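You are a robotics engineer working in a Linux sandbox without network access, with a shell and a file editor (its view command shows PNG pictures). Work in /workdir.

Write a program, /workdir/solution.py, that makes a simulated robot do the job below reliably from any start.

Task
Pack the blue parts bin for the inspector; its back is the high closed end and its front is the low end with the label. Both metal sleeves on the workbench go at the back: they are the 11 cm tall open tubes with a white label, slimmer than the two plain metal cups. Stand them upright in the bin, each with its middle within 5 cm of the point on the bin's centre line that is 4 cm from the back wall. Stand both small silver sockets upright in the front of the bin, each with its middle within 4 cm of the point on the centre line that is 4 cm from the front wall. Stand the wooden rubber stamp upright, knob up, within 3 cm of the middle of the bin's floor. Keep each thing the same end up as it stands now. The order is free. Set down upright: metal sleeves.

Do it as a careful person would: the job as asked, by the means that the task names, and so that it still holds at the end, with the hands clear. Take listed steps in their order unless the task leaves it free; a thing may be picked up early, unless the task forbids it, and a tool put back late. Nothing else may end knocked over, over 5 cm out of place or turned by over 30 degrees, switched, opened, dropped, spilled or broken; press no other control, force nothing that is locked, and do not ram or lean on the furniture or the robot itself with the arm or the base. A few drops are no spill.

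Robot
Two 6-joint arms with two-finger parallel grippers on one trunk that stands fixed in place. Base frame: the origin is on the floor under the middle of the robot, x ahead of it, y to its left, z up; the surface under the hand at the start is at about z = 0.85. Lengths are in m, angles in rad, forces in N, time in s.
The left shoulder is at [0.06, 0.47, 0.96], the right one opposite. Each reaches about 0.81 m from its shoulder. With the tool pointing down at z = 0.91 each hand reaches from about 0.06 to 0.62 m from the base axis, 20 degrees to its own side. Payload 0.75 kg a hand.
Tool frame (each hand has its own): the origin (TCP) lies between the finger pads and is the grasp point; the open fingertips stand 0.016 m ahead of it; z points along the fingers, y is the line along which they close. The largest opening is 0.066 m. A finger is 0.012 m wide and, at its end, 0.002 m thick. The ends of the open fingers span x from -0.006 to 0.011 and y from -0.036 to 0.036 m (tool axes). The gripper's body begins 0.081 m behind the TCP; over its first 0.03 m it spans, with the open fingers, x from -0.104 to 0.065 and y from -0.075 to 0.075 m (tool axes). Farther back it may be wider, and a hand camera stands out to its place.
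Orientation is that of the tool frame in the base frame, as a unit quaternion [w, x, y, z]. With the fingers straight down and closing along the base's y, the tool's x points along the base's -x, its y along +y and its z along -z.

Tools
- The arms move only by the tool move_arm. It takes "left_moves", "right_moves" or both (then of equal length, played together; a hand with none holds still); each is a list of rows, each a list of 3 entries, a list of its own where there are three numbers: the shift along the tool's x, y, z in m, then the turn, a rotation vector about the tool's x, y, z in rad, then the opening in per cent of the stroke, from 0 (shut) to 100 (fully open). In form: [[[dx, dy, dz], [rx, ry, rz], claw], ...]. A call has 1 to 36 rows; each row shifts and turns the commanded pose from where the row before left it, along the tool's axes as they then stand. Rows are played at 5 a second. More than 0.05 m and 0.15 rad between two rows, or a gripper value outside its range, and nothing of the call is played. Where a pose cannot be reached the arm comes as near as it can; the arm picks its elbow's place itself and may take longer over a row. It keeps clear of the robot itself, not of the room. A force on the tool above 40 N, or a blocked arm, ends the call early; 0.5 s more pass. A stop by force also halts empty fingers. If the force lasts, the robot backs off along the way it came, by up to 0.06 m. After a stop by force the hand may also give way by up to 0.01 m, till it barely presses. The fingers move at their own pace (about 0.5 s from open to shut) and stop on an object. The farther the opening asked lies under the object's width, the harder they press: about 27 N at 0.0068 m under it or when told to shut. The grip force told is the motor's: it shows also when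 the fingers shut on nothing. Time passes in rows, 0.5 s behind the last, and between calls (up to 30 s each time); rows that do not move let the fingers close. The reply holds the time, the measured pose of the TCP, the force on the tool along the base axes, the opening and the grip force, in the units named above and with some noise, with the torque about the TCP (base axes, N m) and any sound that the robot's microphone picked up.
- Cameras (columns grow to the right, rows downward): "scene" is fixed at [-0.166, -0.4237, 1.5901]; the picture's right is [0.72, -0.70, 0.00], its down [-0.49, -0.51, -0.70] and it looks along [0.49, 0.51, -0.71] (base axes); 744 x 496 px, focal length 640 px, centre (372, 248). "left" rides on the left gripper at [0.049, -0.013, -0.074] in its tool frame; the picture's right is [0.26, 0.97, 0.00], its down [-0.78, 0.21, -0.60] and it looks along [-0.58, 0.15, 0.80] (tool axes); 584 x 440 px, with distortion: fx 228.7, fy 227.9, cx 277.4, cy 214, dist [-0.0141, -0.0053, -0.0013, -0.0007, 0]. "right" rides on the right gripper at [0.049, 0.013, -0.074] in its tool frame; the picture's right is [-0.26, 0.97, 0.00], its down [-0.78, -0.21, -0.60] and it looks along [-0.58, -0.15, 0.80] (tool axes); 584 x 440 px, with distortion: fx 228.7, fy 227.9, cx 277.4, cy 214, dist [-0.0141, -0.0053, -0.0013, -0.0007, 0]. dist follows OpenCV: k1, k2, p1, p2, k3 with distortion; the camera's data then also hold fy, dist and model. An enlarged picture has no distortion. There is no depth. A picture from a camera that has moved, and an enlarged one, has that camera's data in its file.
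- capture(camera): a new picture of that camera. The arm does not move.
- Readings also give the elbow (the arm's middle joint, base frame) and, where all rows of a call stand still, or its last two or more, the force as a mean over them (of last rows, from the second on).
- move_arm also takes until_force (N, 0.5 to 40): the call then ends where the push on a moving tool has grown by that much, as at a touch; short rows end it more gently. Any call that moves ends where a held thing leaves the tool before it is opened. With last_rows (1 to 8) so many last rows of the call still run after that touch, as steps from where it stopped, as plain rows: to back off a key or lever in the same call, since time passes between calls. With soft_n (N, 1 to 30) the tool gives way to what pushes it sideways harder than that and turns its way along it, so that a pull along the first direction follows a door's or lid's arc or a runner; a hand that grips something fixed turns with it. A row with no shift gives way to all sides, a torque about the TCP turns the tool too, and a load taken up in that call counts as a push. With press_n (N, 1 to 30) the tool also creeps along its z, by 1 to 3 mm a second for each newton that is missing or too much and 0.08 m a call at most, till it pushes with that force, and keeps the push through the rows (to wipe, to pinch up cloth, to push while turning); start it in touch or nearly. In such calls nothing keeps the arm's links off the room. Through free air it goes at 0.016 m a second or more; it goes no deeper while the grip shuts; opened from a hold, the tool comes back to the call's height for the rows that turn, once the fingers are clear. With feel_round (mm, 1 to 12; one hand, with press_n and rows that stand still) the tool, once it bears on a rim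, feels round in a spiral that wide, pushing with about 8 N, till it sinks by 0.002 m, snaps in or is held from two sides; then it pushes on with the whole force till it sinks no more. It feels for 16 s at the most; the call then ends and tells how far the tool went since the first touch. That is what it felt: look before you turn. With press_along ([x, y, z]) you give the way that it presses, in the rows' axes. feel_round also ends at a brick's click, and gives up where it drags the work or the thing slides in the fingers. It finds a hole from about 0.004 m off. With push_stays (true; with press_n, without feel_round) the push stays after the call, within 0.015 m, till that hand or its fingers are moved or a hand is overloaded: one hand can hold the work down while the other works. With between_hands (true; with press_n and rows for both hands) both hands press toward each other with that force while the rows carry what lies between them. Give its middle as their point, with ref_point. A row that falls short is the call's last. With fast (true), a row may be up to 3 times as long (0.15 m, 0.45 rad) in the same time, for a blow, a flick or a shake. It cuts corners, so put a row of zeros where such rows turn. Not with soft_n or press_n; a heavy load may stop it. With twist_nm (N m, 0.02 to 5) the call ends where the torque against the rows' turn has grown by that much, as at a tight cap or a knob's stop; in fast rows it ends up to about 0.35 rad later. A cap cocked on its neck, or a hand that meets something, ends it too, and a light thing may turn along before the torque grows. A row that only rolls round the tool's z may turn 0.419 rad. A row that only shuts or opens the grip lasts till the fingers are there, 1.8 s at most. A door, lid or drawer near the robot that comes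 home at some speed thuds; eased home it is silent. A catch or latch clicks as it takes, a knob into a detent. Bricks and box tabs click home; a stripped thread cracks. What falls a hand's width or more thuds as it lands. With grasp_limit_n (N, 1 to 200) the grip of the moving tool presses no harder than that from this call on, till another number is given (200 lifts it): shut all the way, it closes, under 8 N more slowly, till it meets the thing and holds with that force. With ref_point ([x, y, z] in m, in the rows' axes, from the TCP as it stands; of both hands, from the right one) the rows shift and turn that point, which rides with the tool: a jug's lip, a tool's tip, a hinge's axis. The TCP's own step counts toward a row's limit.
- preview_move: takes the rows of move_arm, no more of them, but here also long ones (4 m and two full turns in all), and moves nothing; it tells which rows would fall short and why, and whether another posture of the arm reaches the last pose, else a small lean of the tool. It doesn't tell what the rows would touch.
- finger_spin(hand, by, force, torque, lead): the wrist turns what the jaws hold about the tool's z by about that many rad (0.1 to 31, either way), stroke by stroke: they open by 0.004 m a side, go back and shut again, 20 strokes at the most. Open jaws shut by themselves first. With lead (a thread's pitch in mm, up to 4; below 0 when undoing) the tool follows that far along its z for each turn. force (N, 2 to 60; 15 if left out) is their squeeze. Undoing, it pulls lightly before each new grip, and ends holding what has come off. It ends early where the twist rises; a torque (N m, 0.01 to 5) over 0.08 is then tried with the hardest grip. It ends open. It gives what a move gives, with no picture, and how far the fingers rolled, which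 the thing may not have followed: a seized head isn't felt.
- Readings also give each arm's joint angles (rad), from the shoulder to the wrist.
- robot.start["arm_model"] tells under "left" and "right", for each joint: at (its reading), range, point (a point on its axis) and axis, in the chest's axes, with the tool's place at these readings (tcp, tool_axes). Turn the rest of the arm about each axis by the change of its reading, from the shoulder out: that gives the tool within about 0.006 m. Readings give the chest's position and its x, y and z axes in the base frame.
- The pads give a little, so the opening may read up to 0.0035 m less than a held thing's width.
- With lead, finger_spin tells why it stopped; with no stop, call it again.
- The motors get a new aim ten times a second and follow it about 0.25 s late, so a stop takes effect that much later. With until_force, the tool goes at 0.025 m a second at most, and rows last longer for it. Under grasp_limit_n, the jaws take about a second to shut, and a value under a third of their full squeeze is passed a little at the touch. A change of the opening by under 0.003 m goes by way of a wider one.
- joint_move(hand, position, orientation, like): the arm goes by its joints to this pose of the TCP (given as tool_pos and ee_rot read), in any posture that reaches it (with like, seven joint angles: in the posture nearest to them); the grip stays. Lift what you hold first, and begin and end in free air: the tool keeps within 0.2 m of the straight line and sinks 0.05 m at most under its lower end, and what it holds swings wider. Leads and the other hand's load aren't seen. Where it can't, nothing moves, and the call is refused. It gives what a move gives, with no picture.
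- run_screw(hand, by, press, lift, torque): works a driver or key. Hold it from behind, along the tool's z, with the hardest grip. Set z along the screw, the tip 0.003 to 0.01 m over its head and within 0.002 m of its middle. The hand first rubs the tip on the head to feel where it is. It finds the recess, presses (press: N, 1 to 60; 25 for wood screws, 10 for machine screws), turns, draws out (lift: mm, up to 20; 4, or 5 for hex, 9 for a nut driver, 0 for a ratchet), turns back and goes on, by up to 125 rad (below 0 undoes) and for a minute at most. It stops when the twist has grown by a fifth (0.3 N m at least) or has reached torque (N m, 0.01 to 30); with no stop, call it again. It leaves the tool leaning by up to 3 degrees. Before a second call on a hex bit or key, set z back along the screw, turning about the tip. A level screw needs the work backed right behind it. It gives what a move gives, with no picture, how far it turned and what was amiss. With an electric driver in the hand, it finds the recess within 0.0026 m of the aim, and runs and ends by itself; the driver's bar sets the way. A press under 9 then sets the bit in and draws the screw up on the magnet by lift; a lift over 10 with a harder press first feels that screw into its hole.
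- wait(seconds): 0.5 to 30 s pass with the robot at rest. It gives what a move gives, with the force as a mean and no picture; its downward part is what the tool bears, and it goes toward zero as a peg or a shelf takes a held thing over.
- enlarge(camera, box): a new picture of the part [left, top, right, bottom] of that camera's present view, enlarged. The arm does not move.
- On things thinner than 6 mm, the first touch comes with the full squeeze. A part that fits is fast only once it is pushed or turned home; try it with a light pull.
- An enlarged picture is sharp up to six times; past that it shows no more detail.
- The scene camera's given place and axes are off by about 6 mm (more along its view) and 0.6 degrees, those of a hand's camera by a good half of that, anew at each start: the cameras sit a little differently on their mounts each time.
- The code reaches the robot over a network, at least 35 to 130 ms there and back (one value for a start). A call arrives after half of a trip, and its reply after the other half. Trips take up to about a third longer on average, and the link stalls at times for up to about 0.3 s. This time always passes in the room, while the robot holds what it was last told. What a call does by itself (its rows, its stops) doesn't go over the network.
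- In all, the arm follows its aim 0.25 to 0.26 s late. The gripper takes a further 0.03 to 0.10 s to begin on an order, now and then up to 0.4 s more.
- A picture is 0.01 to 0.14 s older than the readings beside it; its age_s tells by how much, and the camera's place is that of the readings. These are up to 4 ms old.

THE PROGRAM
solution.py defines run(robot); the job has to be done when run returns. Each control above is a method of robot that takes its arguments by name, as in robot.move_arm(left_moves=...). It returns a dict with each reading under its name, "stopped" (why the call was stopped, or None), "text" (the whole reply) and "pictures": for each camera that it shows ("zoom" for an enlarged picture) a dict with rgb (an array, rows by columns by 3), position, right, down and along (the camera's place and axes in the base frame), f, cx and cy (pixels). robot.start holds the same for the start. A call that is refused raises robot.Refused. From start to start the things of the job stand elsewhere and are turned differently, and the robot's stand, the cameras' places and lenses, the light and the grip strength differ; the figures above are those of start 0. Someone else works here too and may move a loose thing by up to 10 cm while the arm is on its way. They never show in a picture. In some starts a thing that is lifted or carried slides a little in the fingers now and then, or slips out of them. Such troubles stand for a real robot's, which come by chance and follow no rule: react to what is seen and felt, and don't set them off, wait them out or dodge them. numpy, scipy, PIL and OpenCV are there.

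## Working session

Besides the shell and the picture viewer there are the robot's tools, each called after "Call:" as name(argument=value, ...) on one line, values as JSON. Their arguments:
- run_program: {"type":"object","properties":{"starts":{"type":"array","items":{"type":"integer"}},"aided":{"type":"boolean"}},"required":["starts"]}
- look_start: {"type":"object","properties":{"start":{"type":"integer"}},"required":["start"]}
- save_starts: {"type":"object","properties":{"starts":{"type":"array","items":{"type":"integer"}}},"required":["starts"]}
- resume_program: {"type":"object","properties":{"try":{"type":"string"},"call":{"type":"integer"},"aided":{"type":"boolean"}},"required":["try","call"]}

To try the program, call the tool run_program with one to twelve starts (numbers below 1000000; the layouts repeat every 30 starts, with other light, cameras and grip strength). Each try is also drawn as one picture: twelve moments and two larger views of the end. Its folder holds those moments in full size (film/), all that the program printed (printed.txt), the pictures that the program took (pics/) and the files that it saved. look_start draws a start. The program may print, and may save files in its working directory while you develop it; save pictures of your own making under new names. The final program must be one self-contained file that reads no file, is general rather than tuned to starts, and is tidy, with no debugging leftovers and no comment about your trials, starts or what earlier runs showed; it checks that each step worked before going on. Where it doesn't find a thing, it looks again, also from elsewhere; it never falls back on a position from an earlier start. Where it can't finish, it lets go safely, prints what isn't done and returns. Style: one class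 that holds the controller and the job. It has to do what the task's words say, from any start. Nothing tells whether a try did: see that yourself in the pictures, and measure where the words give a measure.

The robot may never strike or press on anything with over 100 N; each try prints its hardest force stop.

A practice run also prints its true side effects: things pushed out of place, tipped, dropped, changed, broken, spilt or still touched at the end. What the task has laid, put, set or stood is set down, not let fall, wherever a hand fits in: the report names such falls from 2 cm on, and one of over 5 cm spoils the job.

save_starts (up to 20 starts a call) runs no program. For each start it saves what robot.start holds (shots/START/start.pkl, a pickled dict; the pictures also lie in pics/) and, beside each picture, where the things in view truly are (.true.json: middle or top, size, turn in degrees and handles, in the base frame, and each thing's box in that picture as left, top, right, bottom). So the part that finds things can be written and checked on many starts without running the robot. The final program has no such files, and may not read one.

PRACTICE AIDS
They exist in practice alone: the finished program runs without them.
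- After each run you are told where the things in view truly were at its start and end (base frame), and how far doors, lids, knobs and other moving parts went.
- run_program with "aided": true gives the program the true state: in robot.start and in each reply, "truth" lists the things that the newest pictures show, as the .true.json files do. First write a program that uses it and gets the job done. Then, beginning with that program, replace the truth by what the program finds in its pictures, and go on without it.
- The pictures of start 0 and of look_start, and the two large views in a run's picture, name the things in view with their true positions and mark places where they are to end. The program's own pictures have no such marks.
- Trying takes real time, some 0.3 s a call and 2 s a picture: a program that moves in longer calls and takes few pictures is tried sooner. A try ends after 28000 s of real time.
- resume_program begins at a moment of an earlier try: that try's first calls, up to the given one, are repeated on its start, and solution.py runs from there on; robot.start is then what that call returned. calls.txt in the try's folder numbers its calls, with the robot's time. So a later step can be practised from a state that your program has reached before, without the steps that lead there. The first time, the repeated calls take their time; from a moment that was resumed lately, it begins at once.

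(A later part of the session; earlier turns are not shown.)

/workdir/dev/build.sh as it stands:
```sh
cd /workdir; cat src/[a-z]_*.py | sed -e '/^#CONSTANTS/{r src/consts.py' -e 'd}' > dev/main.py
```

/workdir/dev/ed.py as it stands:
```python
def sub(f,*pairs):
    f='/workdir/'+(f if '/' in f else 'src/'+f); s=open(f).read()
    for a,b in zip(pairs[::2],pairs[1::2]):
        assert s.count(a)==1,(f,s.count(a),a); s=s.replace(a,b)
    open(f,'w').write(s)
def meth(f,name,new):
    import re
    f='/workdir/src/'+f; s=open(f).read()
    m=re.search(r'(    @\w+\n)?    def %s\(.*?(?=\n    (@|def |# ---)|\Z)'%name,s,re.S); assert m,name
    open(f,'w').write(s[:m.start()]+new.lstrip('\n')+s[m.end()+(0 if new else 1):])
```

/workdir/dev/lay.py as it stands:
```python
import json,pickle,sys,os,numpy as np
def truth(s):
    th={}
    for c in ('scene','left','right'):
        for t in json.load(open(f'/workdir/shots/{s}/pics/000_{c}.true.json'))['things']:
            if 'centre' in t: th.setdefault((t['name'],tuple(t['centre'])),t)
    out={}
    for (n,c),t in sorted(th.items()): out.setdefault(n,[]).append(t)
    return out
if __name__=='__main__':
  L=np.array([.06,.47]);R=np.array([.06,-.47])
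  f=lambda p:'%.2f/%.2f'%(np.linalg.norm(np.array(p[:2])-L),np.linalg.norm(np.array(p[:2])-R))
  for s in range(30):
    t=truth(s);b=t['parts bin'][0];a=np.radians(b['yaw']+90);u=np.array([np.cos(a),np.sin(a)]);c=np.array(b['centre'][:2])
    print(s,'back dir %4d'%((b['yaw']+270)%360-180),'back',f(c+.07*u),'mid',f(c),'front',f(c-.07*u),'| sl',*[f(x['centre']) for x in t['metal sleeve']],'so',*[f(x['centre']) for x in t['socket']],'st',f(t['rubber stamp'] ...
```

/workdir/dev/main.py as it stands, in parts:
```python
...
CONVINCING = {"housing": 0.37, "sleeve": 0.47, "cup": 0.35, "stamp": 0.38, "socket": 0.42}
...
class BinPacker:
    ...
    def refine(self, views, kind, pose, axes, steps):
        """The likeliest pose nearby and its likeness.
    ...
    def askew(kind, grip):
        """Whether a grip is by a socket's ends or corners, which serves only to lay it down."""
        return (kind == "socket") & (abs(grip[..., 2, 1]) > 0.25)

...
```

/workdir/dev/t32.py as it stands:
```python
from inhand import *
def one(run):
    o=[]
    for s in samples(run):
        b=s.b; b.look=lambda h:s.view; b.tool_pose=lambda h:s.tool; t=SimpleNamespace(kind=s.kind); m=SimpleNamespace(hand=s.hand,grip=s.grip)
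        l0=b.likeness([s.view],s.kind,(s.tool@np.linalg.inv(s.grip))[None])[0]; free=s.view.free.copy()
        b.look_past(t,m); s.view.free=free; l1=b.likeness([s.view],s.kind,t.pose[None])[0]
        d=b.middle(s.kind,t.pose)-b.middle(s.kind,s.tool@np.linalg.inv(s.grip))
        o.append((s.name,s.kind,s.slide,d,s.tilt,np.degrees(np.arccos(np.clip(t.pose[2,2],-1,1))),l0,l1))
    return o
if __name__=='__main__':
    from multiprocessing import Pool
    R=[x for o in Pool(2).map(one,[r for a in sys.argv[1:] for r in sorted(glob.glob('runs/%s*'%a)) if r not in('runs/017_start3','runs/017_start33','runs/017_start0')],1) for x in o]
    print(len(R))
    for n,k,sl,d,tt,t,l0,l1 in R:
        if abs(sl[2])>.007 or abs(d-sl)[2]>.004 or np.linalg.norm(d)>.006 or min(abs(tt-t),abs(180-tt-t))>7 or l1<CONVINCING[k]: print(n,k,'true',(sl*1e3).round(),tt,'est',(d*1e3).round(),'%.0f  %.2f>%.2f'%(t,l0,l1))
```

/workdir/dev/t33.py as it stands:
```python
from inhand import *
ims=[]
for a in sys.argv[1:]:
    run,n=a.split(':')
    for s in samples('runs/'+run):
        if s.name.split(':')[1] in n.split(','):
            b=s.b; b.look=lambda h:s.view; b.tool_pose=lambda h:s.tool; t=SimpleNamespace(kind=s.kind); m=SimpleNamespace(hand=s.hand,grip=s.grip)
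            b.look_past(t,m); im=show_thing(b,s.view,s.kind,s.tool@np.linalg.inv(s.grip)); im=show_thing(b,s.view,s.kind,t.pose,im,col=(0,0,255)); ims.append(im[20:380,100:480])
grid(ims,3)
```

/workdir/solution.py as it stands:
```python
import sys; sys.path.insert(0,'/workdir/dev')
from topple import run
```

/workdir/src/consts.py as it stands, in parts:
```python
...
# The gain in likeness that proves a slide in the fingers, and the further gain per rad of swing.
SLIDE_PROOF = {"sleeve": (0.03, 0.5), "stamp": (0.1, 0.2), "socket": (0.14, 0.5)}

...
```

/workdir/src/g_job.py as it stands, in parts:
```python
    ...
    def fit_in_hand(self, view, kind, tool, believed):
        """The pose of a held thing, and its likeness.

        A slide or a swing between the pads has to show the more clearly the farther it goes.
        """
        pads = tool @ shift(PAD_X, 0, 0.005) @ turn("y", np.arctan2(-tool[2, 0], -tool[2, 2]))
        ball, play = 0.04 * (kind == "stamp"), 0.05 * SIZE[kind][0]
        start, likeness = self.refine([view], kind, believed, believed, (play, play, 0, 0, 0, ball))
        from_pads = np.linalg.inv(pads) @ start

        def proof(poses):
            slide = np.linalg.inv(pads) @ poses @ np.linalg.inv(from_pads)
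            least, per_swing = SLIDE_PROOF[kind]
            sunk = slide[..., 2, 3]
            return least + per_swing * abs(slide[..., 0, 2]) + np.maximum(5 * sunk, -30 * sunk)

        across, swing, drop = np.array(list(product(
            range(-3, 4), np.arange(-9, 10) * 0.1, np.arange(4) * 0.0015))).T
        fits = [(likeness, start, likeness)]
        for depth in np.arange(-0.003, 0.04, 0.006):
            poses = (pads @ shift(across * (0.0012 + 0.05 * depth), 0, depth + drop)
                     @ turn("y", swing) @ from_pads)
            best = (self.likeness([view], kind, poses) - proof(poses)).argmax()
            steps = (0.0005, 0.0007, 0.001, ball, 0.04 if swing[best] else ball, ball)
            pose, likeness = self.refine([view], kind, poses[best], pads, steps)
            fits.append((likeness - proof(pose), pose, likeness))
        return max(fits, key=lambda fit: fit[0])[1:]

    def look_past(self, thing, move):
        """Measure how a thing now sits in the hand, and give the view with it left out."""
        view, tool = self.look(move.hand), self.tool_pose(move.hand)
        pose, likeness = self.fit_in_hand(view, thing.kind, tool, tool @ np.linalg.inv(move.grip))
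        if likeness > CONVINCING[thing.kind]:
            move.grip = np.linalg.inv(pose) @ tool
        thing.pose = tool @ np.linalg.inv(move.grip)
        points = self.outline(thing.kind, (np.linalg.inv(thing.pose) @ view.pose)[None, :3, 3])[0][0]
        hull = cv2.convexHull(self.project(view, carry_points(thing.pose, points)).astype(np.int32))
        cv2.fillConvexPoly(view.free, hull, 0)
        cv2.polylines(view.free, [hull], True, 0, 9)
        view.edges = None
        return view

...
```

```bash
cd /workdir; cat dev/p1.py; python dev/p1.py | cut -c1-330
```

```text
from off import *
from lay import truth
st=pickle.load(open('shots/0/start.pkl','rb'))
def world(s,seed=None):
    b=BinPacker(SimpleNamespace(start=st)); T=truth(s); B=T['parts bin'][0]; b.estimate[BIN]=[*B['centre'][:2],np.radians(B['yaw']+90)]
    b.things=[SimpleNamespace(found=True,set_down=True,ends_known=True,moves=0,kind=k,pose=shift(*t['centre'][:2],BENCH)@turn('z',np.pi/2)) for k,n in NAME.items() for t in T.get(n,[])]
    pts=[t.pose[:2,3] for t in b.things if t.kind in GOAL]+list(carry_points(b.bin_pose,np.array([[x*(BIN_TOP[0]-.03),y*(BIN_TOP[1]-.03),0] for x in(-1,1) for y in(-1,1)]))[:,:2])
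    b.work_area=cv2.convexHull(np.float32(pts)); return b
def one(s):
    b=world(s); t0=time.time(); o='%2d'%s
    for t in sorted([t for t in b.things if t.kind in GOAL],key=lambda t:(list(GOAL).index(t.kind),-t.pose[1,3])):
        o+=' |'+t.kind[:2]
        for k in range(3):
            m=b.plan(t)
            if m.cost==np.inf: o+=' FAIL'; break
            t.pose=m.place; q=(np.linalg.inv(b.bin_pose)@t.pose if b.in_bin(t.pose) else t.pose)[:2,3]*1e3
            G,c=b.grips(t.kind,False); hold=abs(G-m.grip).sum((2,3)).min(0).argmin()//len(PITCHES)
            o+=' %s %.0f p%.0f%s'%(m.hand[0].upper(),m.cost,np.degrees(np.arcsin(m.grip[2,0])),'*'*hold)+('' if b.is_packed(t) else '(%.0f,%.0f)'%tuple(q))
            if b.is_packed(t): break
    return o+'  t%.0f'%(time.time()-t0)
if __name__=='__main__':
    from multiprocessing import Pool
    for o in Pool(2).imap(one,[int(a) for a in sys.argv[1:]] or range(30)): print(o)
 0 |so R 15 p-9 |so R 2 p-4 |st L 9 p22* |sl R 10 p-35* |sl R 5 p0*  t4
 1 |so L 3 p-14 |so R 1 p-4 |st L 3 p13 |sl L 7 p-35* |sl R 5 p13*  t3
 2 |so R 3 p-9 |so R 1 p-4 |st L 5 p22 |sl L 8 p35* |sl R 5 p-27*  t2
 3 |so L 14 p13(300,60) R 2 p-9 |so R 1 p-4 |st R 10 p22 |sl R 9 p-20* |sl R 5 p0*  t5
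 4 |so R 14 p-20(330,-300) R 1 p-4 |so R 1 p-9 |st L 14 p-4(270,30) R 2 p0 |sl R 6 p22* |sl R 5 p13*  t7
 5 |so R 1 p-9 |so R 2 p-4 |st L 13 p-4(300,30) R 3 p0 |sl R 7 p-27 |sl R 5 p13*  t4
 6 |so R 2 p-14 |so R 1 p-9 |st R 5 p22 |sl R 4 p22 |sl R 5 p13*  t2
 7 |so L 20 p-14(20,-28) R 1 p-9 |so R 3 p-14 |st L 5 p13 |sl L 6 p0* |sl R 5 p-27*  t4
 8 |so L 2 p-14 |so R 1 p-4 |st L 3 p13 |sl L 6 p-27 |sl R 5 p-27*  t2
 9 |so R 9 p-9* |so R 1 p-4 |st L 12 p22* |sl L 7 p35* |sl R 5 p13*  t4
10 |so R 2 p-14 |so R 1 p-4 |st L 10 p22* |sl L 7 p-35* |sl R 5 p13*  t2
11 |so R 2 p-14 |so R 1 p-4 |st L 15 p-9(300,60) R 4 p13 |sl L 14 p0(300,90) R 4 p22 |sl R 6 p0*  t6
12 |so R 23 p-55(270,60) R 3 p-9 |so R 2 p-4 |st R 9 p22 |sl R 5 p22* |sl R 5 p13*  t4
13 |so L 15 p-20(300,90) R 4 p-14 |so R 1 p-4 |st L 7 p22 |sl L 7 p35* |sl R 5 p13*  t5
14 |so R 5 p-14 |so R 1 p-4 |st L 16 p-9(270,60) R 5 p0 |sl L 14 p0(270,90) R 4 p22 |sl R 6 p0*  t7
15 |so R 3 p-9 |so R 2 p0 |st L 14 p-14(360,0) R 3 p0 |sl L 13 p0(330,60) R 4 p22 |sl R 5 p13*  t8
16 |so L 1 p-4 |so R 2 p-9 |st L 2 p13 |sl L 5 p-27 |sl R 5 p-27*  t3
17 |so R 18 p-45(360,-300) R 3 p-9 |so R 2 p0 |st L 27 p0(360,180) R 22 p55(360,-330) R 2 p7 |sl L 10 p-20** |sl R 7 p-27*  t8
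18 |so L 25 p-14(20,28) R 2 p-9 |so R 1 p-4 |st L 9 p22* |sl L 7 p35* |sl R 5 p13*  t5
19 |so R 1 p-4 |so R 1 p-9 |st L 13 p-4(300,30) R 3 p3 |sl R 7 p-35* |sl R 5 p13*  t5
20 |so R 5 p-14 |so R 1 p-4 |st L 13 p-9(300,30) R 3 p3 |sl R 8 p-27 |sl R 5 p13*  t5
21 |so R 2 p-14 |so R 1 p-9 |st L 12 p0(330,30) R 3 p7 |sl R 5 p22* |sl R 5 p13*  t5
22 |so R 2 p-14 |so R 3 p-14 |st L 14 p-9(300,30) R 3 p0 |sl R 9 p-27* |sl R 5 p13*  t4
23 |so L 6 p-9 |so R 1 p-9 |st L 3 p13 |sl L 6 p-27 |sl R 5 p13*  t3
24 |so R 14 p22(360,-270) R 2 p-4 |so R 1 p-9 |st L 16 p22(270,30) R 3 p0 |sl R 5 p22* |sl R 5 p13*  t7
25 |so R 2 p0 |so R 2 p-4 |st R 6 p13 |sl R 6 p-27 |sl R 5 p13*  t2
26 |so R 2 p-14 |so R 2 p-14 |st L 11 p7(330,-30) R 1 p3 |sl R 4 p22 |sl R 5 p13*  t5
27 |so R 15 p22(420,-330) R 2 p-14 |so R 1 p-14 |st L 18 p-9(300,60) R 10 p22* |sl L 9 p-20** |sl R 6 p0*  t7
28 |so R 6 p-9 |so R 1 p-9 |st L 14 p-4(300,30) R 4 p0 |sl R 7 p-35* |sl R 5 p13*  t5
29 |so L 3 p-14 |so R 1 p-9 |st L 1 p7 |sl L 3 p22 |sl R 5 p-27*  t3
```

```bash
cd /workdir; time python dev/t32.py 020 2>&1 | tail -40; cd dev; python - <<'E'
from ed import *
sub('g_job.py',"(play, play, 0, 0, 0, ball))","(play, play, 0.0005, 0, 0, ball))")
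E
cd ..; sh dev/build.sh; python dev/t32.py 020 2>&1 | tail -40
```

```text
191
020_start101:283 sleeve true [-5. -6. -5.] 2 est [ 1.  1. -0.] 1  0.82>0.90
020_start101:289 sleeve true [-5. -4. -6.] 1 est [1. 2. 0.] 0  0.78>0.92
020_start102:64 socket true [-1.  1. -8.] 52 est [0. 0. 0.] 2  -0.02>-0.02
020_start102:70 socket true [-1.  0. -9.] 52 est [  1.  -0. -10.] 0  -0.12>0.51
020_start102:202 socket true [-2.  2. -2.] 1 est [ 1. -1. -2.] 19  0.23>0.71
020_start102:430 sleeve true [ 1.  1. -6.] 10 est [-0.  1. -6.] 9  0.32>0.89
020_start107:64 socket true [ 4. -4. -1.] 1 est [-1.  1. -3.] 14  0.26>0.78
020_start107:282 stamp true [ 3.  1. -2.] 3 est [ 2.  7. -5.] 4  0.03>0.59
020_start109:186 stamp true [-1.  1.  4.] 1 est [-1.  1. -0.] 3  0.34>0.64
020_start109:225 sleeve true [-2. -3. -1.] 1 est [-4. -6. -0.] 1  0.34>0.78
020_start109:233 sleeve true [-3. -5. -7.] 5 est [ 2.  2. -7.] 5  0.11>0.64
020_start61:228 sleeve true [-6. -3. -6.] 0 est [ 1. -1. -0.] 0  0.80>0.90
020_start61:230 sleeve true [-7. -3. -7.] 1 est [-1. -1.  0.] 1  0.86>0.90
020_start61:237 sleeve true [-6. -3. -6.] 1 est [1. 0. 0.] 1  0.82>0.87
020_start91:177 stamp true [2. 3. 5.] 1 est [-1.  5. -1.] 4  0.33>0.82
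020_start91:257 sleeve true [-5. -2. -4.] 1 est [ 1.  0. -0.] 0  0.52>0.74
020_start91:259 sleeve true [-3. -1. -5.] 1 est [1. 0. 3.] 0  0.60>0.94
020_start91:266 sleeve true [-3. -2. -5.] 1 est [0. 0. 0.] 0  0.86>0.86
020_start91:393 sleeve true [-4.  6. -6.] 180 est [-1.  1. -0.] 1  0.80>0.93
020_start91:399 sleeve true [-4.  6. -6.] 180 est [1. 1. 0.] 0  0.79>0.92
020_start91:443 sleeve true [-8.  6. -4.] 86 est [-1.  1.  1.] 85  0.78>0.92
020_start91:449 sleeve true [-8.  6. -5.] 91 est [ 0. -0. -0.] 90  0.92>0.92
020_start91:484 sleeve true [-4. -3.  4.] 2 est [-0. -3. -4.] 1  0.40>0.93
020_start91:487 sleeve true [-9. -5.  4.] 17 est [ 1. -1. -5.] 11  0.45>0.94
020_start91:493 sleeve true [-8. -5.  4.] 7 est [ 1. -0. -4.] 3  0.44>0.92
020_start96:264 sleeve true [-4.  2. -8.] 97 est [ -2.   3. -10.] 82  0.02>0.76
020_start96:270 sleeve true [-5.  0. -7.] 88 est [-1. -3. -3.] 106  0.10>0.62
191
020_start101:283 sleeve true [-5. -6. -5.] 2 est [ 1.  1. -0.] 1  0.82>0.90
020_start101:289 sleeve true [-5. -4. -6.] 1 est [ 1.  2. -0.] 0  0.78>0.92
020_start102:64 socket true [-1.  1. -8.] 52 est [0. 0. 0.] 2  -0.02>-0.02
020_start102:70 socket true [-1.  0. -9.] 52 est [  3.  -1. -11.] 0  -0.12>0.53
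020_start107:282 stamp true [ 3.  1. -2.] 3 est [ 1.  6. -3.] 4  0.03>0.54
020_start109:184 stamp true [-1.  2.  4.] 5 est [ 0.  4. -4.] 10  0.39>0.65
020_start109:225 sleeve true [-2. -3. -1.] 1 est [-3. -6. -0.] 1  0.34>0.78
020_start109:233 sleeve true [-3. -5. -7.] 5 est [ 2.  3. -8.] 6  0.11>0.65
020_start61:228 sleeve true [-6. -3. -6.] 0 est [-0.  1. -1.] 0  0.80>0.89
020_start61:230 sleeve true [-7. -3. -7.] 1 est [ 0. -1.  0.] 1  0.86>0.92
020_start61:237 sleeve true [-6. -3. -6.] 1 est [2. 0. 0.] 1  0.82>0.89
020_start61:371 sleeve true [-11.   4.   5.] 0 est [-3. -2.  1.] 0  0.50>0.78
020_start91:257 sleeve true [-5. -2. -4.] 1 est [0. 1. 2.] 0  0.52>0.86
020_start91:259 sleeve true [-3. -1. -5.] 1 est [ 2. -2.  2.] 0  0.60>0.86
020_start91:266 sleeve true [-3. -2. -5.] 1 est [-0. -0.  1.] 0  0.86>0.89
020_start91:393 sleeve true [-4.  6. -6.] 180 est [0. 1. 1.] 1  0.80>0.94
020_start91:399 sleeve true [-4.  6. -6.] 180 est [ 1.  0. -0.] 0  0.79>0.92
020_start91:443 sleeve true [-8.  6. -4.] 86 est [0. 1. 1.] 85  0.78>0.91
020_start91:449 sleeve true [-8.  6. -5.] 91 est [-0. -0. -0.] 90  0.92>0.92
020_start91:484 sleeve true [-4. -3.  4.] 2 est [ 0. -4. -5.] 1  0.40>0.93
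020_start91:487 sleeve true [-9. -5.  4.] 17 est [ 1. -1. -4.] 11  0.45>0.94
020_start91:493 sleeve true [-8. -5.  4.] 7 est [ 0. -4. -4.] 5  0.44>0.91
020_start96:264 sleeve true [-4.  2. -8.] 97 est [-2.  5. -9.] 83  0.02>0.80
020_start96:270 sleeve true [-5.  0. -7.] 88 est [-0. -5. -6.] 91  0.10>0.83
real	0m48.316s
user	1m24.659s
sys	0m1.913s
```

```bash
cd /workdir/dev; python - <<'E'
from ed import *
sub('g_job.py',"""        start, likeness = self.refine([view], kind, believed, believed, (play, play, 0.0005, 0, 0, ball))
""","""        steps = (play, play, play * (kind == "socket"), 0, 0, ball)
        start, likeness = self.refine([view], kind, believed, believed, steps)
""")
sub('consts.py','"socket": (0.14, 0.5)','"socket": (0.14, 0.2)')
E
cd ..; sh dev/build.sh; ls runs | cut -c1-3 | uniq -c; python dev/t32.py 020 019 018 2>&1 | grep -v -e sleeve -e stamp | tail -40
```

```text
      1 003
      3 004
      2 005
      1 006
     12 007
      4 008
      6 009
      4 010
      3 011
      4 012
      6 013
     10 014
      4 015
      2 016
     12 017
     12 018
     12 019
     12 020
561
020_start102:64 socket true [-1.  1. -8.] 52 est [-1. -1. -8.] 51  -0.02>0.76
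020_start102:70 socket true [-1.  0. -9.] 52 est [-2. -1. -9.] 51  -0.12>0.76
019_start3:149 socket true [-1. -1. -5.] 83 est [-0.  0. -1.] 89  0.48>0.64
019_start68:143 socket true [ 2. -2. -1.] 85 est [ 1. -3.  0.] 54  -0.20>0.53
019_start68:149 socket true [ 1. -2. -0.] 85 est [ 3.  2. -1.] 138  -0.19>0.59
019_start69:100 socket true [ 0.  0. -0.] 89 est [ 5.  4. -1.] 96  0.20>0.76
019_start72:64 socket true [ 1.  2. -0.] 2 est [ 3.  0. -1.] 12  0.59>0.82
019_start80:124 socket true [-3. -4. -8.] 89 est [-0. -0. -0.] 89  0.58>0.61
019_start80:130 socket true [-4. -2. -8.] 90 est [ 1. -1.  0.] 90  0.59>0.75
019_start85:103 socket true [-3.  2. -0.] 89 est [0. 0. 0.] 91  0.39>0.39
019_start85:109 socket true [-3.  3. -1.] 88 est [0. 0. 0.] 90  0.28>0.28
019_start85:146 socket true [-2.  1.  3.] 1 est [ 1.  1. -2.] 1  0.57>0.72
018_start84:160 socket true [2. 2. 2.] 3 est [  1.  -3. -12.] 0  0.36>0.77
```

```bash
cd /workdir/dev; python - <<'E'
from ed import *
sub('consts.py','"socket": (0.14, 0.2)','"socket": (0.18, 0.22)')
E
cd ..; sh dev/build.sh; python dev/t32.py 020 019 018 017 2>&1 | grep -v -e sleeve -e stamp | tail -40; python dev/t33.py 019_start68:143,149 018_start84:160 019_start69:100 019_start85:103,109
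```

```text
687
020_start102:64 socket true [-1.  1. -8.] 52 est [-1. -1. -8.] 51  -0.02>0.76
020_start102:70 socket true [-1.  0. -9.] 52 est [-2. -1. -9.] 51  -0.12>0.76
019_start3:149 socket true [-1. -1. -5.] 83 est [-0.  0. -1.] 89  0.48>0.64
019_start68:143 socket true [ 2. -2. -1.] 85 est [ 1. -3.  0.] 54  -0.20>0.53
019_start68:149 socket true [ 1. -2. -0.] 85 est [ 3.  2. -1.] 138  -0.19>0.59
019_start69:100 socket true [ 0.  0. -0.] 89 est [ 5.  4. -1.] 96  0.20>0.76
019_start80:124 socket true [-3. -4. -8.] 89 est [-0. -0. -0.] 89  0.58>0.61
019_start80:130 socket true [-4. -2. -8.] 90 est [ 1. -1.  0.] 90  0.59>0.75
019_start85:103 socket true [-3.  2. -0.] 89 est [0. 0. 0.] 91  0.39>0.39
019_start85:109 socket true [-3.  3. -1.] 88 est [0. 0. 0.] 90  0.28>0.28
019_start85:146 socket true [-2.  1.  3.] 1 est [ 1.  1. -2.] 1  0.57>0.72
017_start4:139 socket true [-11.  -3.   6.] 1 est [-0. -0.  1.] 1  0.89>0.91
017_start4:145 socket true [-10.  -3.   6.] 1 est [-0. -0. -1.] 0  0.76>0.79
```

View /workdir/dev/a.jpg

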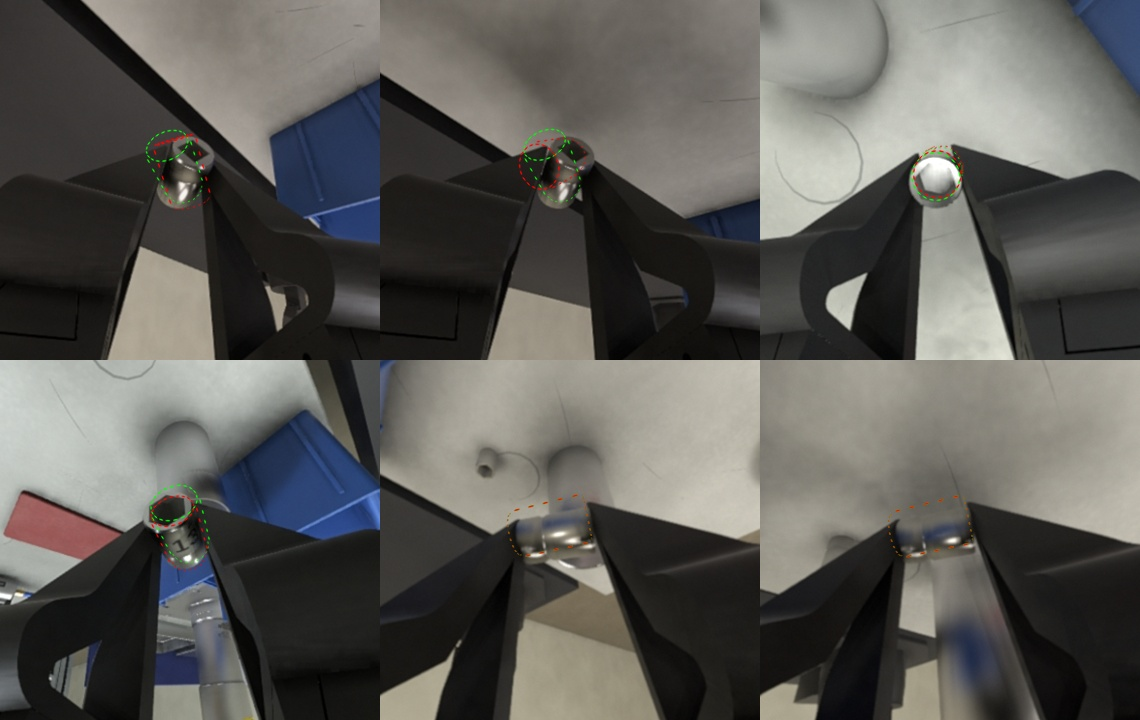

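```bash
cd /workdir/dev; python - <<'E'
from ed import *
sub('g_job.py',"        if likeness > CONVINCING[thing.kind]:\n            move.grip","        if likeness > CONVINCING[thing.kind] and not self.askew(thing.kind, move.grip):\n            move.grip")
E
cd ..; sh dev/build.sh; python dev/p1.py 0 12; printf "import sys; sys.path.insert(0,'/workdir/dev')\nfrom harness import run\n" > solution.py; df -h /workdir | tail -1
```

```text
 0 |so R 15 p-9 |so R 2 p-4 |st L 9 p22* |sl R 10 p-35* |sl R 5 p0*  t4
12 |so R 23 p-55(270,60) R 3 p-9 |so R 2 p-4 |st R 9 p22 |sl R 5 p22* |sl R 5 p13*  t5
/dev/vda        252G  6.9G   75G   9% /
```

Call:
run_program(starts=[110,111,112,113,114,115,116,117,118,119,120,121], aided=true)

```text
start 110: the program ran to its end; ended at 644 s after 454 calls; force stops 0; side effects: none; picture: runs/021_start110/film.png
truly, at the start (base frame, m): socket middle [0.302, 0.035, 0.864], turned -60.0 degrees; parts bin top [0.325, -0.111, 0.854], turned 102.0 degrees; socket middle [0.298, -0.403, 0.864], turned -86.0 degrees; rubber stamp middle [0.423, 0.208, 0.889], turned -90.0 degrees; metal sleeve middle [0.39, 0.078, 0.905], turned -75.0 degrees; metal sleeve middle [0.434, -0.387, 0.905], turned 17.0 degrees; parts bin middle [0.325, -0.111, 0.912], turned 102.0 degrees; scouring pad middle [0.545, -0.305, 0.855]; filter housing middle [0.605, 0.115, 0.995], turned -86.0 degrees; filter bowl middle [0.54, 0.325, 0.91], turned -90.0 degrees; dust cap middle [0.57, -0.58, 0.858], turned -90.0 degrees
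truly, at the end (base frame, m): socket middle [0.375, -0.114, 0.868], turned -109.0 degrees; socket middle [0.367, -0.07, 0.868], turned -45.0 degrees; rubber stamp middle [0.32, -0.082, 0.893], turned -125.0 degrees; metal sleeve middle [0.278, -0.145, 0.909], turned -89.0 degrees; metal sleeve middle [0.258, -0.069, 0.909], turned 88.0 degrees; sponge middle [0.54, 0.47, 0.866]; filter bowl middle [0.54, 0.325, 0.91], turned -90.0 degrees; dust cap middle [0.57, -0.58, 0.858], turned -90.0 degrees; nut middle [0.592, 0.628, 0.868], turned -90.0 degrees; steel parts dish middle [0.6, 0.61, 0.871], turned -90.0 degrees; scouring pad middle [0.545, -0.305, 0.855]
truly, parts that move: sander trigger turns from 0 (shut) to 6 (open) degrees: -0 at the start, -0 to -0 on the way, -0 at the end
260 heard: thud stopped in row 8 (right hand): the held thing left the tool; th; 260 bring failed sleeve; 275  examine False (484,-254,879)  True; 284  examine False (452,-308,879)  True; 296 find_again True sleeve(484,-253,879) tilt90 err(-3,-1,-6) T84; 316  in hand (-2,6,3) 12 deg sleeve(372,-393,1031) tilt101 err(-4,1,1) T105; 386 lost sleeve(274,-83,909) err(-1,-5,0) T0; 386 lost sleeve(294,-152,909) err(-0,3,0) T0; 386 lost stamp(336,-93,893) err(-1,-2,0) T0; 395 bin True (-11,14,6); 404 find_again True stamp(327,-76,893) err(1,2,0) T0; 422 find_again True sleeve(263,-63,909) err(-1,0,0) T0; 440 find_again True sleeve(281,-140,909) err(-2,0,0) T0
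The bin is packed. cpu 77

start 111: the program ran to its end; ended at 417 s after 299 calls; force stops 0; side effects: none; picture: runs/021_start111/film.png
truly, at the start (base frame, m): socket middle [0.261, -0.016, 0.864], turned -55.0 degrees; parts bin top [0.331, -0.151, 0.854], turned 76.0 degrees; socket middle [0.262, -0.335, 0.864], turned -148.0 degrees; rubber stamp middle [0.28, 0.304, 0.889], turned -90.0 degrees; metal sleeve middle [0.429, -0.002, 0.905], turned 178.0 degrees; metal sleeve middle [0.433, -0.432, 0.905], turned -7.0 degrees; parts bin middle [0.331, -0.151, 0.912], turned 76.0 degrees; scouring pad middle [0.545, -0.305, 0.855]; filter housing middle [0.605, 0.115, 0.995], turned -86.0 degrees; filter bowl middle [0.54, 0.325, 0.91], turned -90.0 degrees
truly, at the end (base frame, m): socket middle [0.378, -0.194, 0.868], turned -70.0 degrees; socket middle [0.392, -0.142, 0.868], turned -133.0 degrees; rubber stamp middle [0.347, -0.155, 0.893], turned 135.0 degrees; metal sleeve middle [0.298, -0.108, 0.909], turned -169.0 degrees; metal sleeve middle [0.279, -0.173, 0.909], turned 38.0 degrees; filter bowl middle [0.54, 0.325, 0.91], turned -90.0 degrees; dust cap middle [0.57, -0.58, 0.858], turned -90.0 degrees; parts bin middle [0.331, -0.151, 0.912], turned 76.0 degrees; scouring pad middle [0.545, -0.305, 0.855]
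truly, parts that move: sander trigger turns from 0 (shut) to 6 (open) degrees: -0 at the start, -0 to -0 on the way, -0 at the end

The bin is packed. cpu 36

start 112: the program ran to its end; ended at 417 s after 295 calls; force stops 0; side effects: none; picture: runs/021_start112/film.png
truly, at the start (base frame, m): socket middle [0.289, 0.053, 0.864], turned -82.0 degrees; parts bin top [0.338, -0.133, 0.854], turned -33.0 degrees; socket middle [0.271, -0.377, 0.864], turned -44.0 degrees; rubber stamp middle [0.402, 0.304, 0.889], turned -90.0 degrees; metal sleeve middle [0.432, 0.057, 0.905], turned 82.0 degrees; metal sleeve middle [0.334, -0.383, 0.905], turned 162.0 degrees; parts bin middle [0.338, -0.133, 0.912], turned -33.0 degrees; scouring pad middle [0.545, -0.255, 0.855]; filter housing middle [0.605, 0.165, 0.995], turned -86.0 degrees; dust cap middle [0.57, -0.53, 0.858], turned -90.0 degrees; filter bowl middle [0.54, 0.375, 0.91], turned -90.0 degrees
truly, at the end (base frame, m): socket middle [0.332, -0.193, 0.868], turned -115.0 degrees; parts bin top [0.338, -0.133, 0.854], turned -33.0 degrees; socket middle [0.284, -0.165, 0.868], turned 91.0 degrees; rubber stamp middle [0.331, -0.146, 0.893], turned -151.0 degrees; metal sleeve middle [0.395, -0.108, 0.909], turned 28.0 degrees; metal sleeve middle [0.335, -0.078, 0.909], turned -155.0 degrees; filter bowl middle [0.54, 0.375, 0.91], turned -90.0 degrees; dust cap middle [0.57, -0.53, 0.858], turned -90.0 degrees
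truly, parts that move: sander trigger turns from 0 (shut) to 6 (open) degrees: -0 at the start, -0 to -0 on the way, -0 at the end

The bin is packed. cpu 36

start 113: the program ran to its end; ended at 379 s after 263 calls; force stops 0; side effects: none; picture: runs/021_start113/film.png
truly, at the start (base frame, m): socket middle [0.281, 0.038, 0.864], turned -159.0 degrees; parts bin top [0.31, -0.083, 0.854], turned -93.0 degrees; socket middle [0.273, -0.394, 0.864], turned -58.0 degrees; rubber stamp middle [0.253, 0.224, 0.889], turned -90.0 degrees; metal sleeve middle [0.339, 0.128, 0.905], turned -98.0 degrees; metal sleeve middle [0.325, -0.256, 0.905], turned 170.0 degrees; parts bin middle [0.31, -0.083, 0.912], turned -93.0 degrees; scouring pad middle [0.545, -0.255, 0.855]; filter housing middle [0.605, 0.165, 0.995], turned -86.0 degrees; sander trigger middle [0.751, -0.293, 0.902], turned to -0.0 degrees (shut 0.0, open 6.0); dust cap middle [0.57, -0.53, 0.858], turned -90.0 degrees; filter bowl middle [0.54, 0.375, 0.91], turned -90.0 degrees; belt sander middle [0.669, -0.332, 0.868], turned -90.0 degrees
truly, at the end (base frame, m): socket middle [0.253, -0.106, 0.868], turned -151.0 degrees; parts bin top [0.31, -0.083, 0.854], turned -93.0 degrees; socket middle [0.255, -0.065, 0.868], turned -46.0 degrees; rubber stamp middle [0.294, -0.085, 0.893], turned -93.0 degrees; metal sleeve middle [0.354, -0.121, 0.909], turned -116.0 degrees; metal sleeve middle [0.359, -0.052, 0.909], turned -179.0 degrees; filter bowl middle [0.54, 0.375, 0.91], turned -90.0 degrees; sponge middle [0.54, 0.52, 0.866]; dust cap middle [0.57, -0.53, 0.858], turned -90.0 degrees
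truly, parts that move: sander trigger turns from 0 (shut) to 6 (open) degrees: -0 at the start, -0 to -0 on the way, -0 at the end

The bin is packed. cpu 46

start 114: the program ran to its end; ended at 522 s after 343 calls; force stops 0; side effects: none; picture: runs/021_start114/film.png
truly, at the start (base frame, m): socket middle [0.274, 0.026, 0.864], turned -76.0 degrees; parts bin top [0.37, -0.1, 0.854], turned -90.0 degrees; socket middle [0.268, -0.4, 0.864], turned -174.0 degrees; rubber stamp middle [0.289, 0.168, 0.889], turned -90.0 degrees; metal sleeve middle [0.352, 0.05, 0.905], turned -111.0 degrees; metal sleeve middle [0.27, -0.268, 0.905], turned -168.0 degrees; parts bin middle [0.37, -0.1, 0.912], turned -90.0 degrees; scouring pad middle [0.545, -0.255, 0.855]; filter housing middle [0.605, 0.165, 0.995], turned -86.0 degrees
truly, at the end (base frame, m): socket middle [0.315, -0.083, 0.868], turned 5.0 degrees; parts bin top [0.37, -0.1, 0.854], turned -90.0 degrees; socket middle [0.314, -0.112, 0.868], turned -149.0 degrees; rubber stamp middle [0.363, -0.089, 0.893], turned -60.0 degrees; metal sleeve middle [0.417, -0.064, 0.909], turned -126.0 degrees; metal sleeve middle [0.415, -0.134, 0.909], turned -169.0 degrees; filter bowl middle [0.54, 0.375, 0.91], turned -90.0 degrees; sponge middle [0.54, 0.52, 0.866]; dust cap middle [0.57, -0.53, 0.858], turned -90.0 degrees; nut middle [0.592, 0.64, 0.868], turned -50.0 degrees
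truly, parts that move: sander trigger turns from 0 (shut) to 6 (open) degrees: -0 at the start, -0 to -0 on the way, -0 at the end
191  in hand (1,8,0) 7 deg stamp(297,61,924) tilt7 err(-5,2,0) T0
The bin is packed. cpu 45

start 115: the program ran to its end; ended at 385 s after 260 calls; force stops 0; side effects: none; picture: runs/021_start115/film.png
truly, at the start (base frame, m): socket middle [0.292, 0.017, 0.864], turned 162.0 degrees; parts bin top [0.338, -0.131, 0.854], turned -82.0 degrees; socket middle [0.308, -0.297, 0.864], turned -40.0 degrees; rubber stamp middle [0.318, 0.081, 0.889], turned -90.0 degrees; metal sleeve middle [0.402, 0.077, 0.905], turned -172.0 degrees; metal sleeve middle [0.357, -0.373, 0.905], turned -18.0 degrees; parts bin middle [0.338, -0.131, 0.912], turned -82.0 degrees; scouring pad middle [0.545, -0.255, 0.855]; filter housing middle [0.605, 0.165, 0.995], turned -86.0 degrees; dust cap middle [0.57, -0.53, 0.858], turned -90.0 degrees; belt sander middle [0.669, -0.332, 0.868], turned -90.0 degrees; sander trigger middle [0.751, -0.293, 0.902], turned to -0.0 degrees (shut 0.0, open 6.0); filter bowl middle [0.54, 0.375, 0.91], turned -90.0 degrees
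truly, at the end (base frame, m): socket middle [0.273, -0.132, 0.868], turned 154.0 degrees; parts bin top [0.338, -0.131, 0.854], turned -82.0 degrees; socket middle [0.287, -0.159, 0.868], turned -26.0 degrees; rubber stamp middle [0.322, -0.121, 0.893], turned -38.0 degrees; metal sleeve middle [0.384, -0.089, 0.909], turned -164.0 degrees; metal sleeve middle [0.387, -0.159, 0.909], turned 7.0 degrees; filter bowl middle [0.54, 0.375, 0.91], turned -90.0 degrees; dust cap middle [0.57, -0.53, 0.858], turned -90.0 degrees
truly, parts that move: sander trigger turns from 0 (shut) to 6 (open) degrees: -0 at the start, -0 to -0 on the way, -0 at the end

The bin is packed. cpu 30

start 116: the program ran to its end; ended at 458 s after 299 calls; force stops 0; side effects: none; picture: runs/021_start116/film.png
truly, at the start (base frame, m): socket middle [0.333, -0.05, 0.864], turned -66.0 degrees; parts bin top [0.366, -0.196, 0.854], turned -78.0 degrees; socket middle [0.32, -0.42, 0.864], turned 105.0 degrees; rubber stamp middle [0.465, 0.176, 0.889], turned -90.0 degrees; metal sleeve middle [0.338, 0.087, 0.905], turned -164.0 degrees; metal sleeve middle [0.33, -0.362, 0.905], turned 176.0 degrees; parts bin middle [0.366, -0.196, 0.912], turned -78.0 degrees; filter housing middle [0.655, 0.115, 0.995], turned -86.0 degrees; scouring pad middle [0.595, -0.305, 0.855]; filter bowl middle [0.59, 0.325, 0.91], turned -90.0 degrees
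truly, at the end (base frame, m): socket middle [0.318, -0.237, 0.868], turned -67.0 degrees; parts bin top [0.366, -0.196, 0.854], turned -78.0 degrees; socket middle [0.306, -0.179, 0.868], turned 133.0 degrees; rubber stamp middle [0.351, -0.199, 0.893], turned -78.0 degrees; metal sleeve middle [0.401, -0.152, 0.909], turned 178.0 degrees; metal sleeve middle [0.416, -0.218, 0.909], turned 172.0 degrees; parts bin middle [0.366, -0.196, 0.912], turned -78.0 degrees; sponge middle [0.59, 0.47, 0.866]; filter bowl middle [0.59, 0.325, 0.91], turned -90.0 degrees
truly, parts that move: sander trigger turns from 0 (shut) to 6 (open) degrees: -0 at the start, -0 to -0 on the way, -0 at the end

The bin is packed. cpu 35

start 117: the program ran to its end; ended at 496 s after 347 calls; force stops 0; side effects: none; picture: runs/021_start117/film.png
truly, at the start (base frame, m): socket middle [0.302, 0.097, 0.864], turned -29.0 degrees; parts bin top [0.349, -0.1, 0.854], turned -23.0 degrees; socket middle [0.314, -0.306, 0.864], turned -107.0 degrees; rubber stamp middle [0.286, 0.276, 0.889], turned -90.0 degrees; metal sleeve middle [0.405, 0.105, 0.905], turned 106.0 degrees; metal sleeve middle [0.481, -0.341, 0.905], turned 99.0 degrees; parts bin middle [0.349, -0.1, 0.912], turned -23.0 degrees; scouring pad middle [0.595, -0.255, 0.855]; filter housing middle [0.655, 0.165, 0.995], turned -86.0 degrees; filter bowl middle [0.59, 0.375, 0.91], turned -90.0 degrees; dust cap middle [0.62, -0.53, 0.858], turned -90.0 degrees
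truly, at the end (base frame, m): socket middle [0.355, -0.163, 0.868], turned -57.0 degrees; parts bin top [0.349, -0.1, 0.854], turned -23.0 degrees; socket middle [0.3, -0.14, 0.868], turned -85.0 degrees; rubber stamp middle [0.355, -0.113, 0.893], turned -70.0 degrees; metal sleeve middle [0.401, -0.071, 0.909], turned 115.0 degrees; metal sleeve middle [0.336, -0.044, 0.909], turned 152.0 degrees; filter bowl middle [0.59, 0.375, 0.91], turned -90.0 degrees; dust cap middle [0.62, -0.53, 0.858], turned -90.0 degrees
truly, parts that move: sander trigger turns from 0 (shut) to 6 (open) degrees: -0 at the start, -0 to -0 on the way, -0 at the end

The bin is packed. cpu 54

start 118: the program ran to its end; ended at 543 s after 363 calls; force stops 0; side effects: none; picture: runs/021_start118/film.png
truly, at the start (base frame, m): socket middle [0.299, 0.033, 0.864], turned 14.0 degrees; parts bin top [0.37, -0.1, 0.854], turned -90.0 degrees; socket middle [0.286, -0.351, 0.864], turned 142.0 degrees; rubber stamp middle [0.418, 0.154, 0.889], turned -90.0 degrees; metal sleeve middle [0.326, 0.146, 0.905], turned 87.0 degrees; metal sleeve middle [0.355, -0.26, 0.905], turned -172.0 degrees; parts bin middle [0.37, -0.1, 0.912], turned -90.0 degrees; scouring pad middle [0.545, -0.255, 0.855]; filter housing middle [0.605, 0.165, 0.995], turned -86.0 degrees; filter bowl middle [0.54, 0.375, 0.91], turned -90.0 degrees
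truly, at the end (base frame, m): socket middle [0.315, -0.071, 0.868], turned -166.0 degrees; parts bin top [0.369, -0.101, 0.854], turned -90.0 degrees; socket middle [0.312, -0.116, 0.868], turned 148.0 degrees; rubber stamp middle [0.352, -0.099, 0.893], turned -28.0 degrees; metal sleeve middle [0.417, -0.066, 0.909], turned 69.0 degrees; metal sleeve middle [0.413, -0.132, 0.909], turned -175.0 degrees; dust cap middle [0.57, -0.53, 0.858], turned -90.0 degrees
truly, parts that move: sander trigger turns from 0 (shut) to 6 (open) degrees: -0 at the start, -0 to -0 on the way, -0 at the end
52 lost socket(302,31,864) err(-52,4,0) T0; 52 take failed socket; 71 find_again True socket(376,24,864) err(1,1,0) T0
The bin is packed. cpu 46

start 119: the program ran to its end; ended at 662 s after 445 calls; force stops 0; side effects: none; picture: runs/021_start119/film.png
truly, at the start (base frame, m): socket middle [0.269, 0.181, 0.864], turned -64.0 degrees; parts bin top [0.333, 0.003, 0.854], turned 73.0 degrees; socket middle [0.281, -0.276, 0.864], turned 120.0 degrees; rubber stamp middle [0.45, 0.271, 0.889], turned -90.0 degrees; metal sleeve middle [0.358, 0.159, 0.905], turned 81.0 degrees; metal sleeve middle [0.468, -0.281, 0.905], turned 179.0 degrees; parts bin middle [0.333, 0.003, 0.912], turned 73.0 degrees; scouring pad middle [0.545, -0.155, 0.855]; filter housing middle [0.605, 0.265, 0.995], turned -86.0 degrees; dust cap middle [0.57, -0.43, 0.858], turned -90.0 degrees; filter bowl middle [0.54, 0.475, 0.91], turned -90.0 degrees
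truly, at the end (base frame, m): socket middle [0.378, -0.044, 0.868], turned -96.0 degrees; parts bin top [0.333, 0.003, 0.854], turned 73.0 degrees; socket middle [0.393, 0.011, 0.868], turned 133.0 degrees; rubber stamp middle [0.351, -0.004, 0.893], turned -109.0 degrees; metal sleeve middle [0.281, -0.017, 0.909], turned 46.0 degrees; metal sleeve middle [0.3, 0.048, 0.909], turned 5.0 degrees; dust cap middle [0.57, -0.43, 0.858], turned -90.0 degrees; filter bowl middle [0.65, 0.49, 0.91], turned -90.0 degrees
truly, parts that move: sander trigger turns from 0 (shut) to 6 (open) degrees: -0 at the start, -0 to -0 on the way, -0 at the end; clamp switch turns from -40 (shut) to 40 (open) degrees: -40 at the start, -40 to -40 on the way, -40 at the end; start button slides from 0 (shut) to 4 (open) mm: -0 at the start, -0 to -0 on the way, -0 at the end; stop button slides from 0 (shut) to 4 (open) mm: -0 at the start, -0 to -0 on the way, -0 at the end; direction switch turns from -40 (shut) to 40 (open) degrees: -40 at the start, -40 to -40 on the way, -40 at the end
212 lost socket(391,11,868) err(-1,0,0) T0; 212 take failed sleeve; 229 find_again True socket(390,11,868) err(-2,-1,0) T0; 235 lost socket(390,11,868) err(-2,-1,0) T0; 235 take failed sleeve; 252 find_again True socket(391,11,868) err(-1,-0,0) T0; 269 stopped in row 3 (right hand): the held thing left the tool; the commanded ; 288 find_again True sleeve(521,-197,879) tilt90 err(-1,-0,-9) T90; 308  in hand (2,10,4) 4 deg sleeve(344,-258,1043) tilt95 err(-10,10,-2) T88; 326 lost sleeve(330,-270,879) tilt90 err(-18,5,0) T90
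The bin is packed. cpu 71

start 120: the program ran to its end; ended at 376 s after 262 calls; force stops 0; side effects: none; picture: runs/021_start120/film.png
truly, at the start (base frame, m): socket middle [0.301, 0.086, 0.864], turned 42.0 degrees; parts bin top [0.38, -0.078, 0.854], turned -91.0 degrees; socket middle [0.294, -0.328, 0.864], turned 147.0 degrees; rubber stamp middle [0.305, 0.172, 0.889], turned -90.0 degrees; metal sleeve middle [0.406, 0.083, 0.905], turned -95.0 degrees; metal sleeve middle [0.316, -0.236, 0.905], turned 72.0 degrees; parts bin middle [0.38, -0.078, 0.912], turned -91.0 degrees; filter housing middle [0.605, 0.165, 0.995], turned -86.0 degrees; scouring pad middle [0.545, -0.255, 0.855]; filter bowl middle [0.54, 0.375, 0.91], turned -90.0 degrees
truly, at the end (base frame, m): socket middle [0.312, -0.077, 0.868], turned 97.0 degrees; parts bin top [0.38, -0.078, 0.854], turned -91.0 degrees; socket middle [0.327, -0.047, 0.868], turned 177.0 degrees; rubber stamp middle [0.364, -0.091, 0.893], turned -92.0 degrees; metal sleeve middle [0.426, -0.049, 0.909], turned -123.0 degrees; metal sleeve middle [0.424, -0.112, 0.909], turned 71.0 degrees; filter bowl middle [0.54, 0.375, 0.91], turned -90.0 degrees; sponge middle [0.54, 0.52, 0.866]; dust cap middle [0.57, -0.53, 0.858], turned -90.0 degrees; nut middle [0.592, 0.64, 0.868], turned -50.0 degrees
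truly, parts that move: sander trigger turns from 0 (shut) to 6 (open) degrees: -0 at the start, -0 to -0 on the way, -0 at the end
184  in hand (0,2,-27) 0 deg sleeve(423,-97,1044) tilt14 err(-1,2,0) T15
The bin is packed. cpu 32

start 121: the program ran to its end; ended at 387 s after 263 calls; force stops 0; side effects: none; picture: runs/021_start121/film.png
truly, at the start (base frame, m): socket middle [0.28, 0.109, 0.864], turned -162.0 degrees; parts bin top [0.359, -0.063, 0.854], turned -97.0 degrees; socket middle [0.3, -0.267, 0.864], turned 6.0 degrees; rubber stamp middle [0.327, 0.203, 0.889], turned -90.0 degrees; metal sleeve middle [0.396, 0.14, 0.905], turned 73.0 degrees; metal sleeve middle [0.376, -0.319, 0.905], turned 2.0 degrees; parts bin middle [0.359, -0.063, 0.912], turned -97.0 degrees; filter housing middle [0.605, 0.165, 0.995], turned -86.0 degrees; scouring pad middle [0.545, -0.255, 0.855]; filter bowl middle [0.54, 0.375, 0.91], turned -90.0 degrees
truly, at the end (base frame, m): socket middle [0.299, -0.086, 0.868], turned -174.0 degrees; parts bin top [0.359, -0.063, 0.854], turned -97.0 degrees; socket middle [0.306, -0.04, 0.868], turned 89.0 degrees; rubber stamp middle [0.343, -0.075, 0.893], turned -115.0 degrees; metal sleeve middle [0.399, -0.105, 0.909], turned 51.0 degrees; metal sleeve middle [0.408, -0.032, 0.909], turned 25.0 degrees; filter bowl middle [0.54, 0.375, 0.91], turned -90.0 degrees; sponge middle [0.54, 0.52, 0.866]; dust cap middle [0.57, -0.53, 0.858], turned -90.0 degrees; nut middle [0.592, 0.64, 0.868], turned -50.0 degrees
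truly, parts that move: sander trigger turns from 0 (shut) to 6 (open) degrees: -0 at the start, -0 to -0 on the way, -0 at the end

The bin is packed. cpu 30
```

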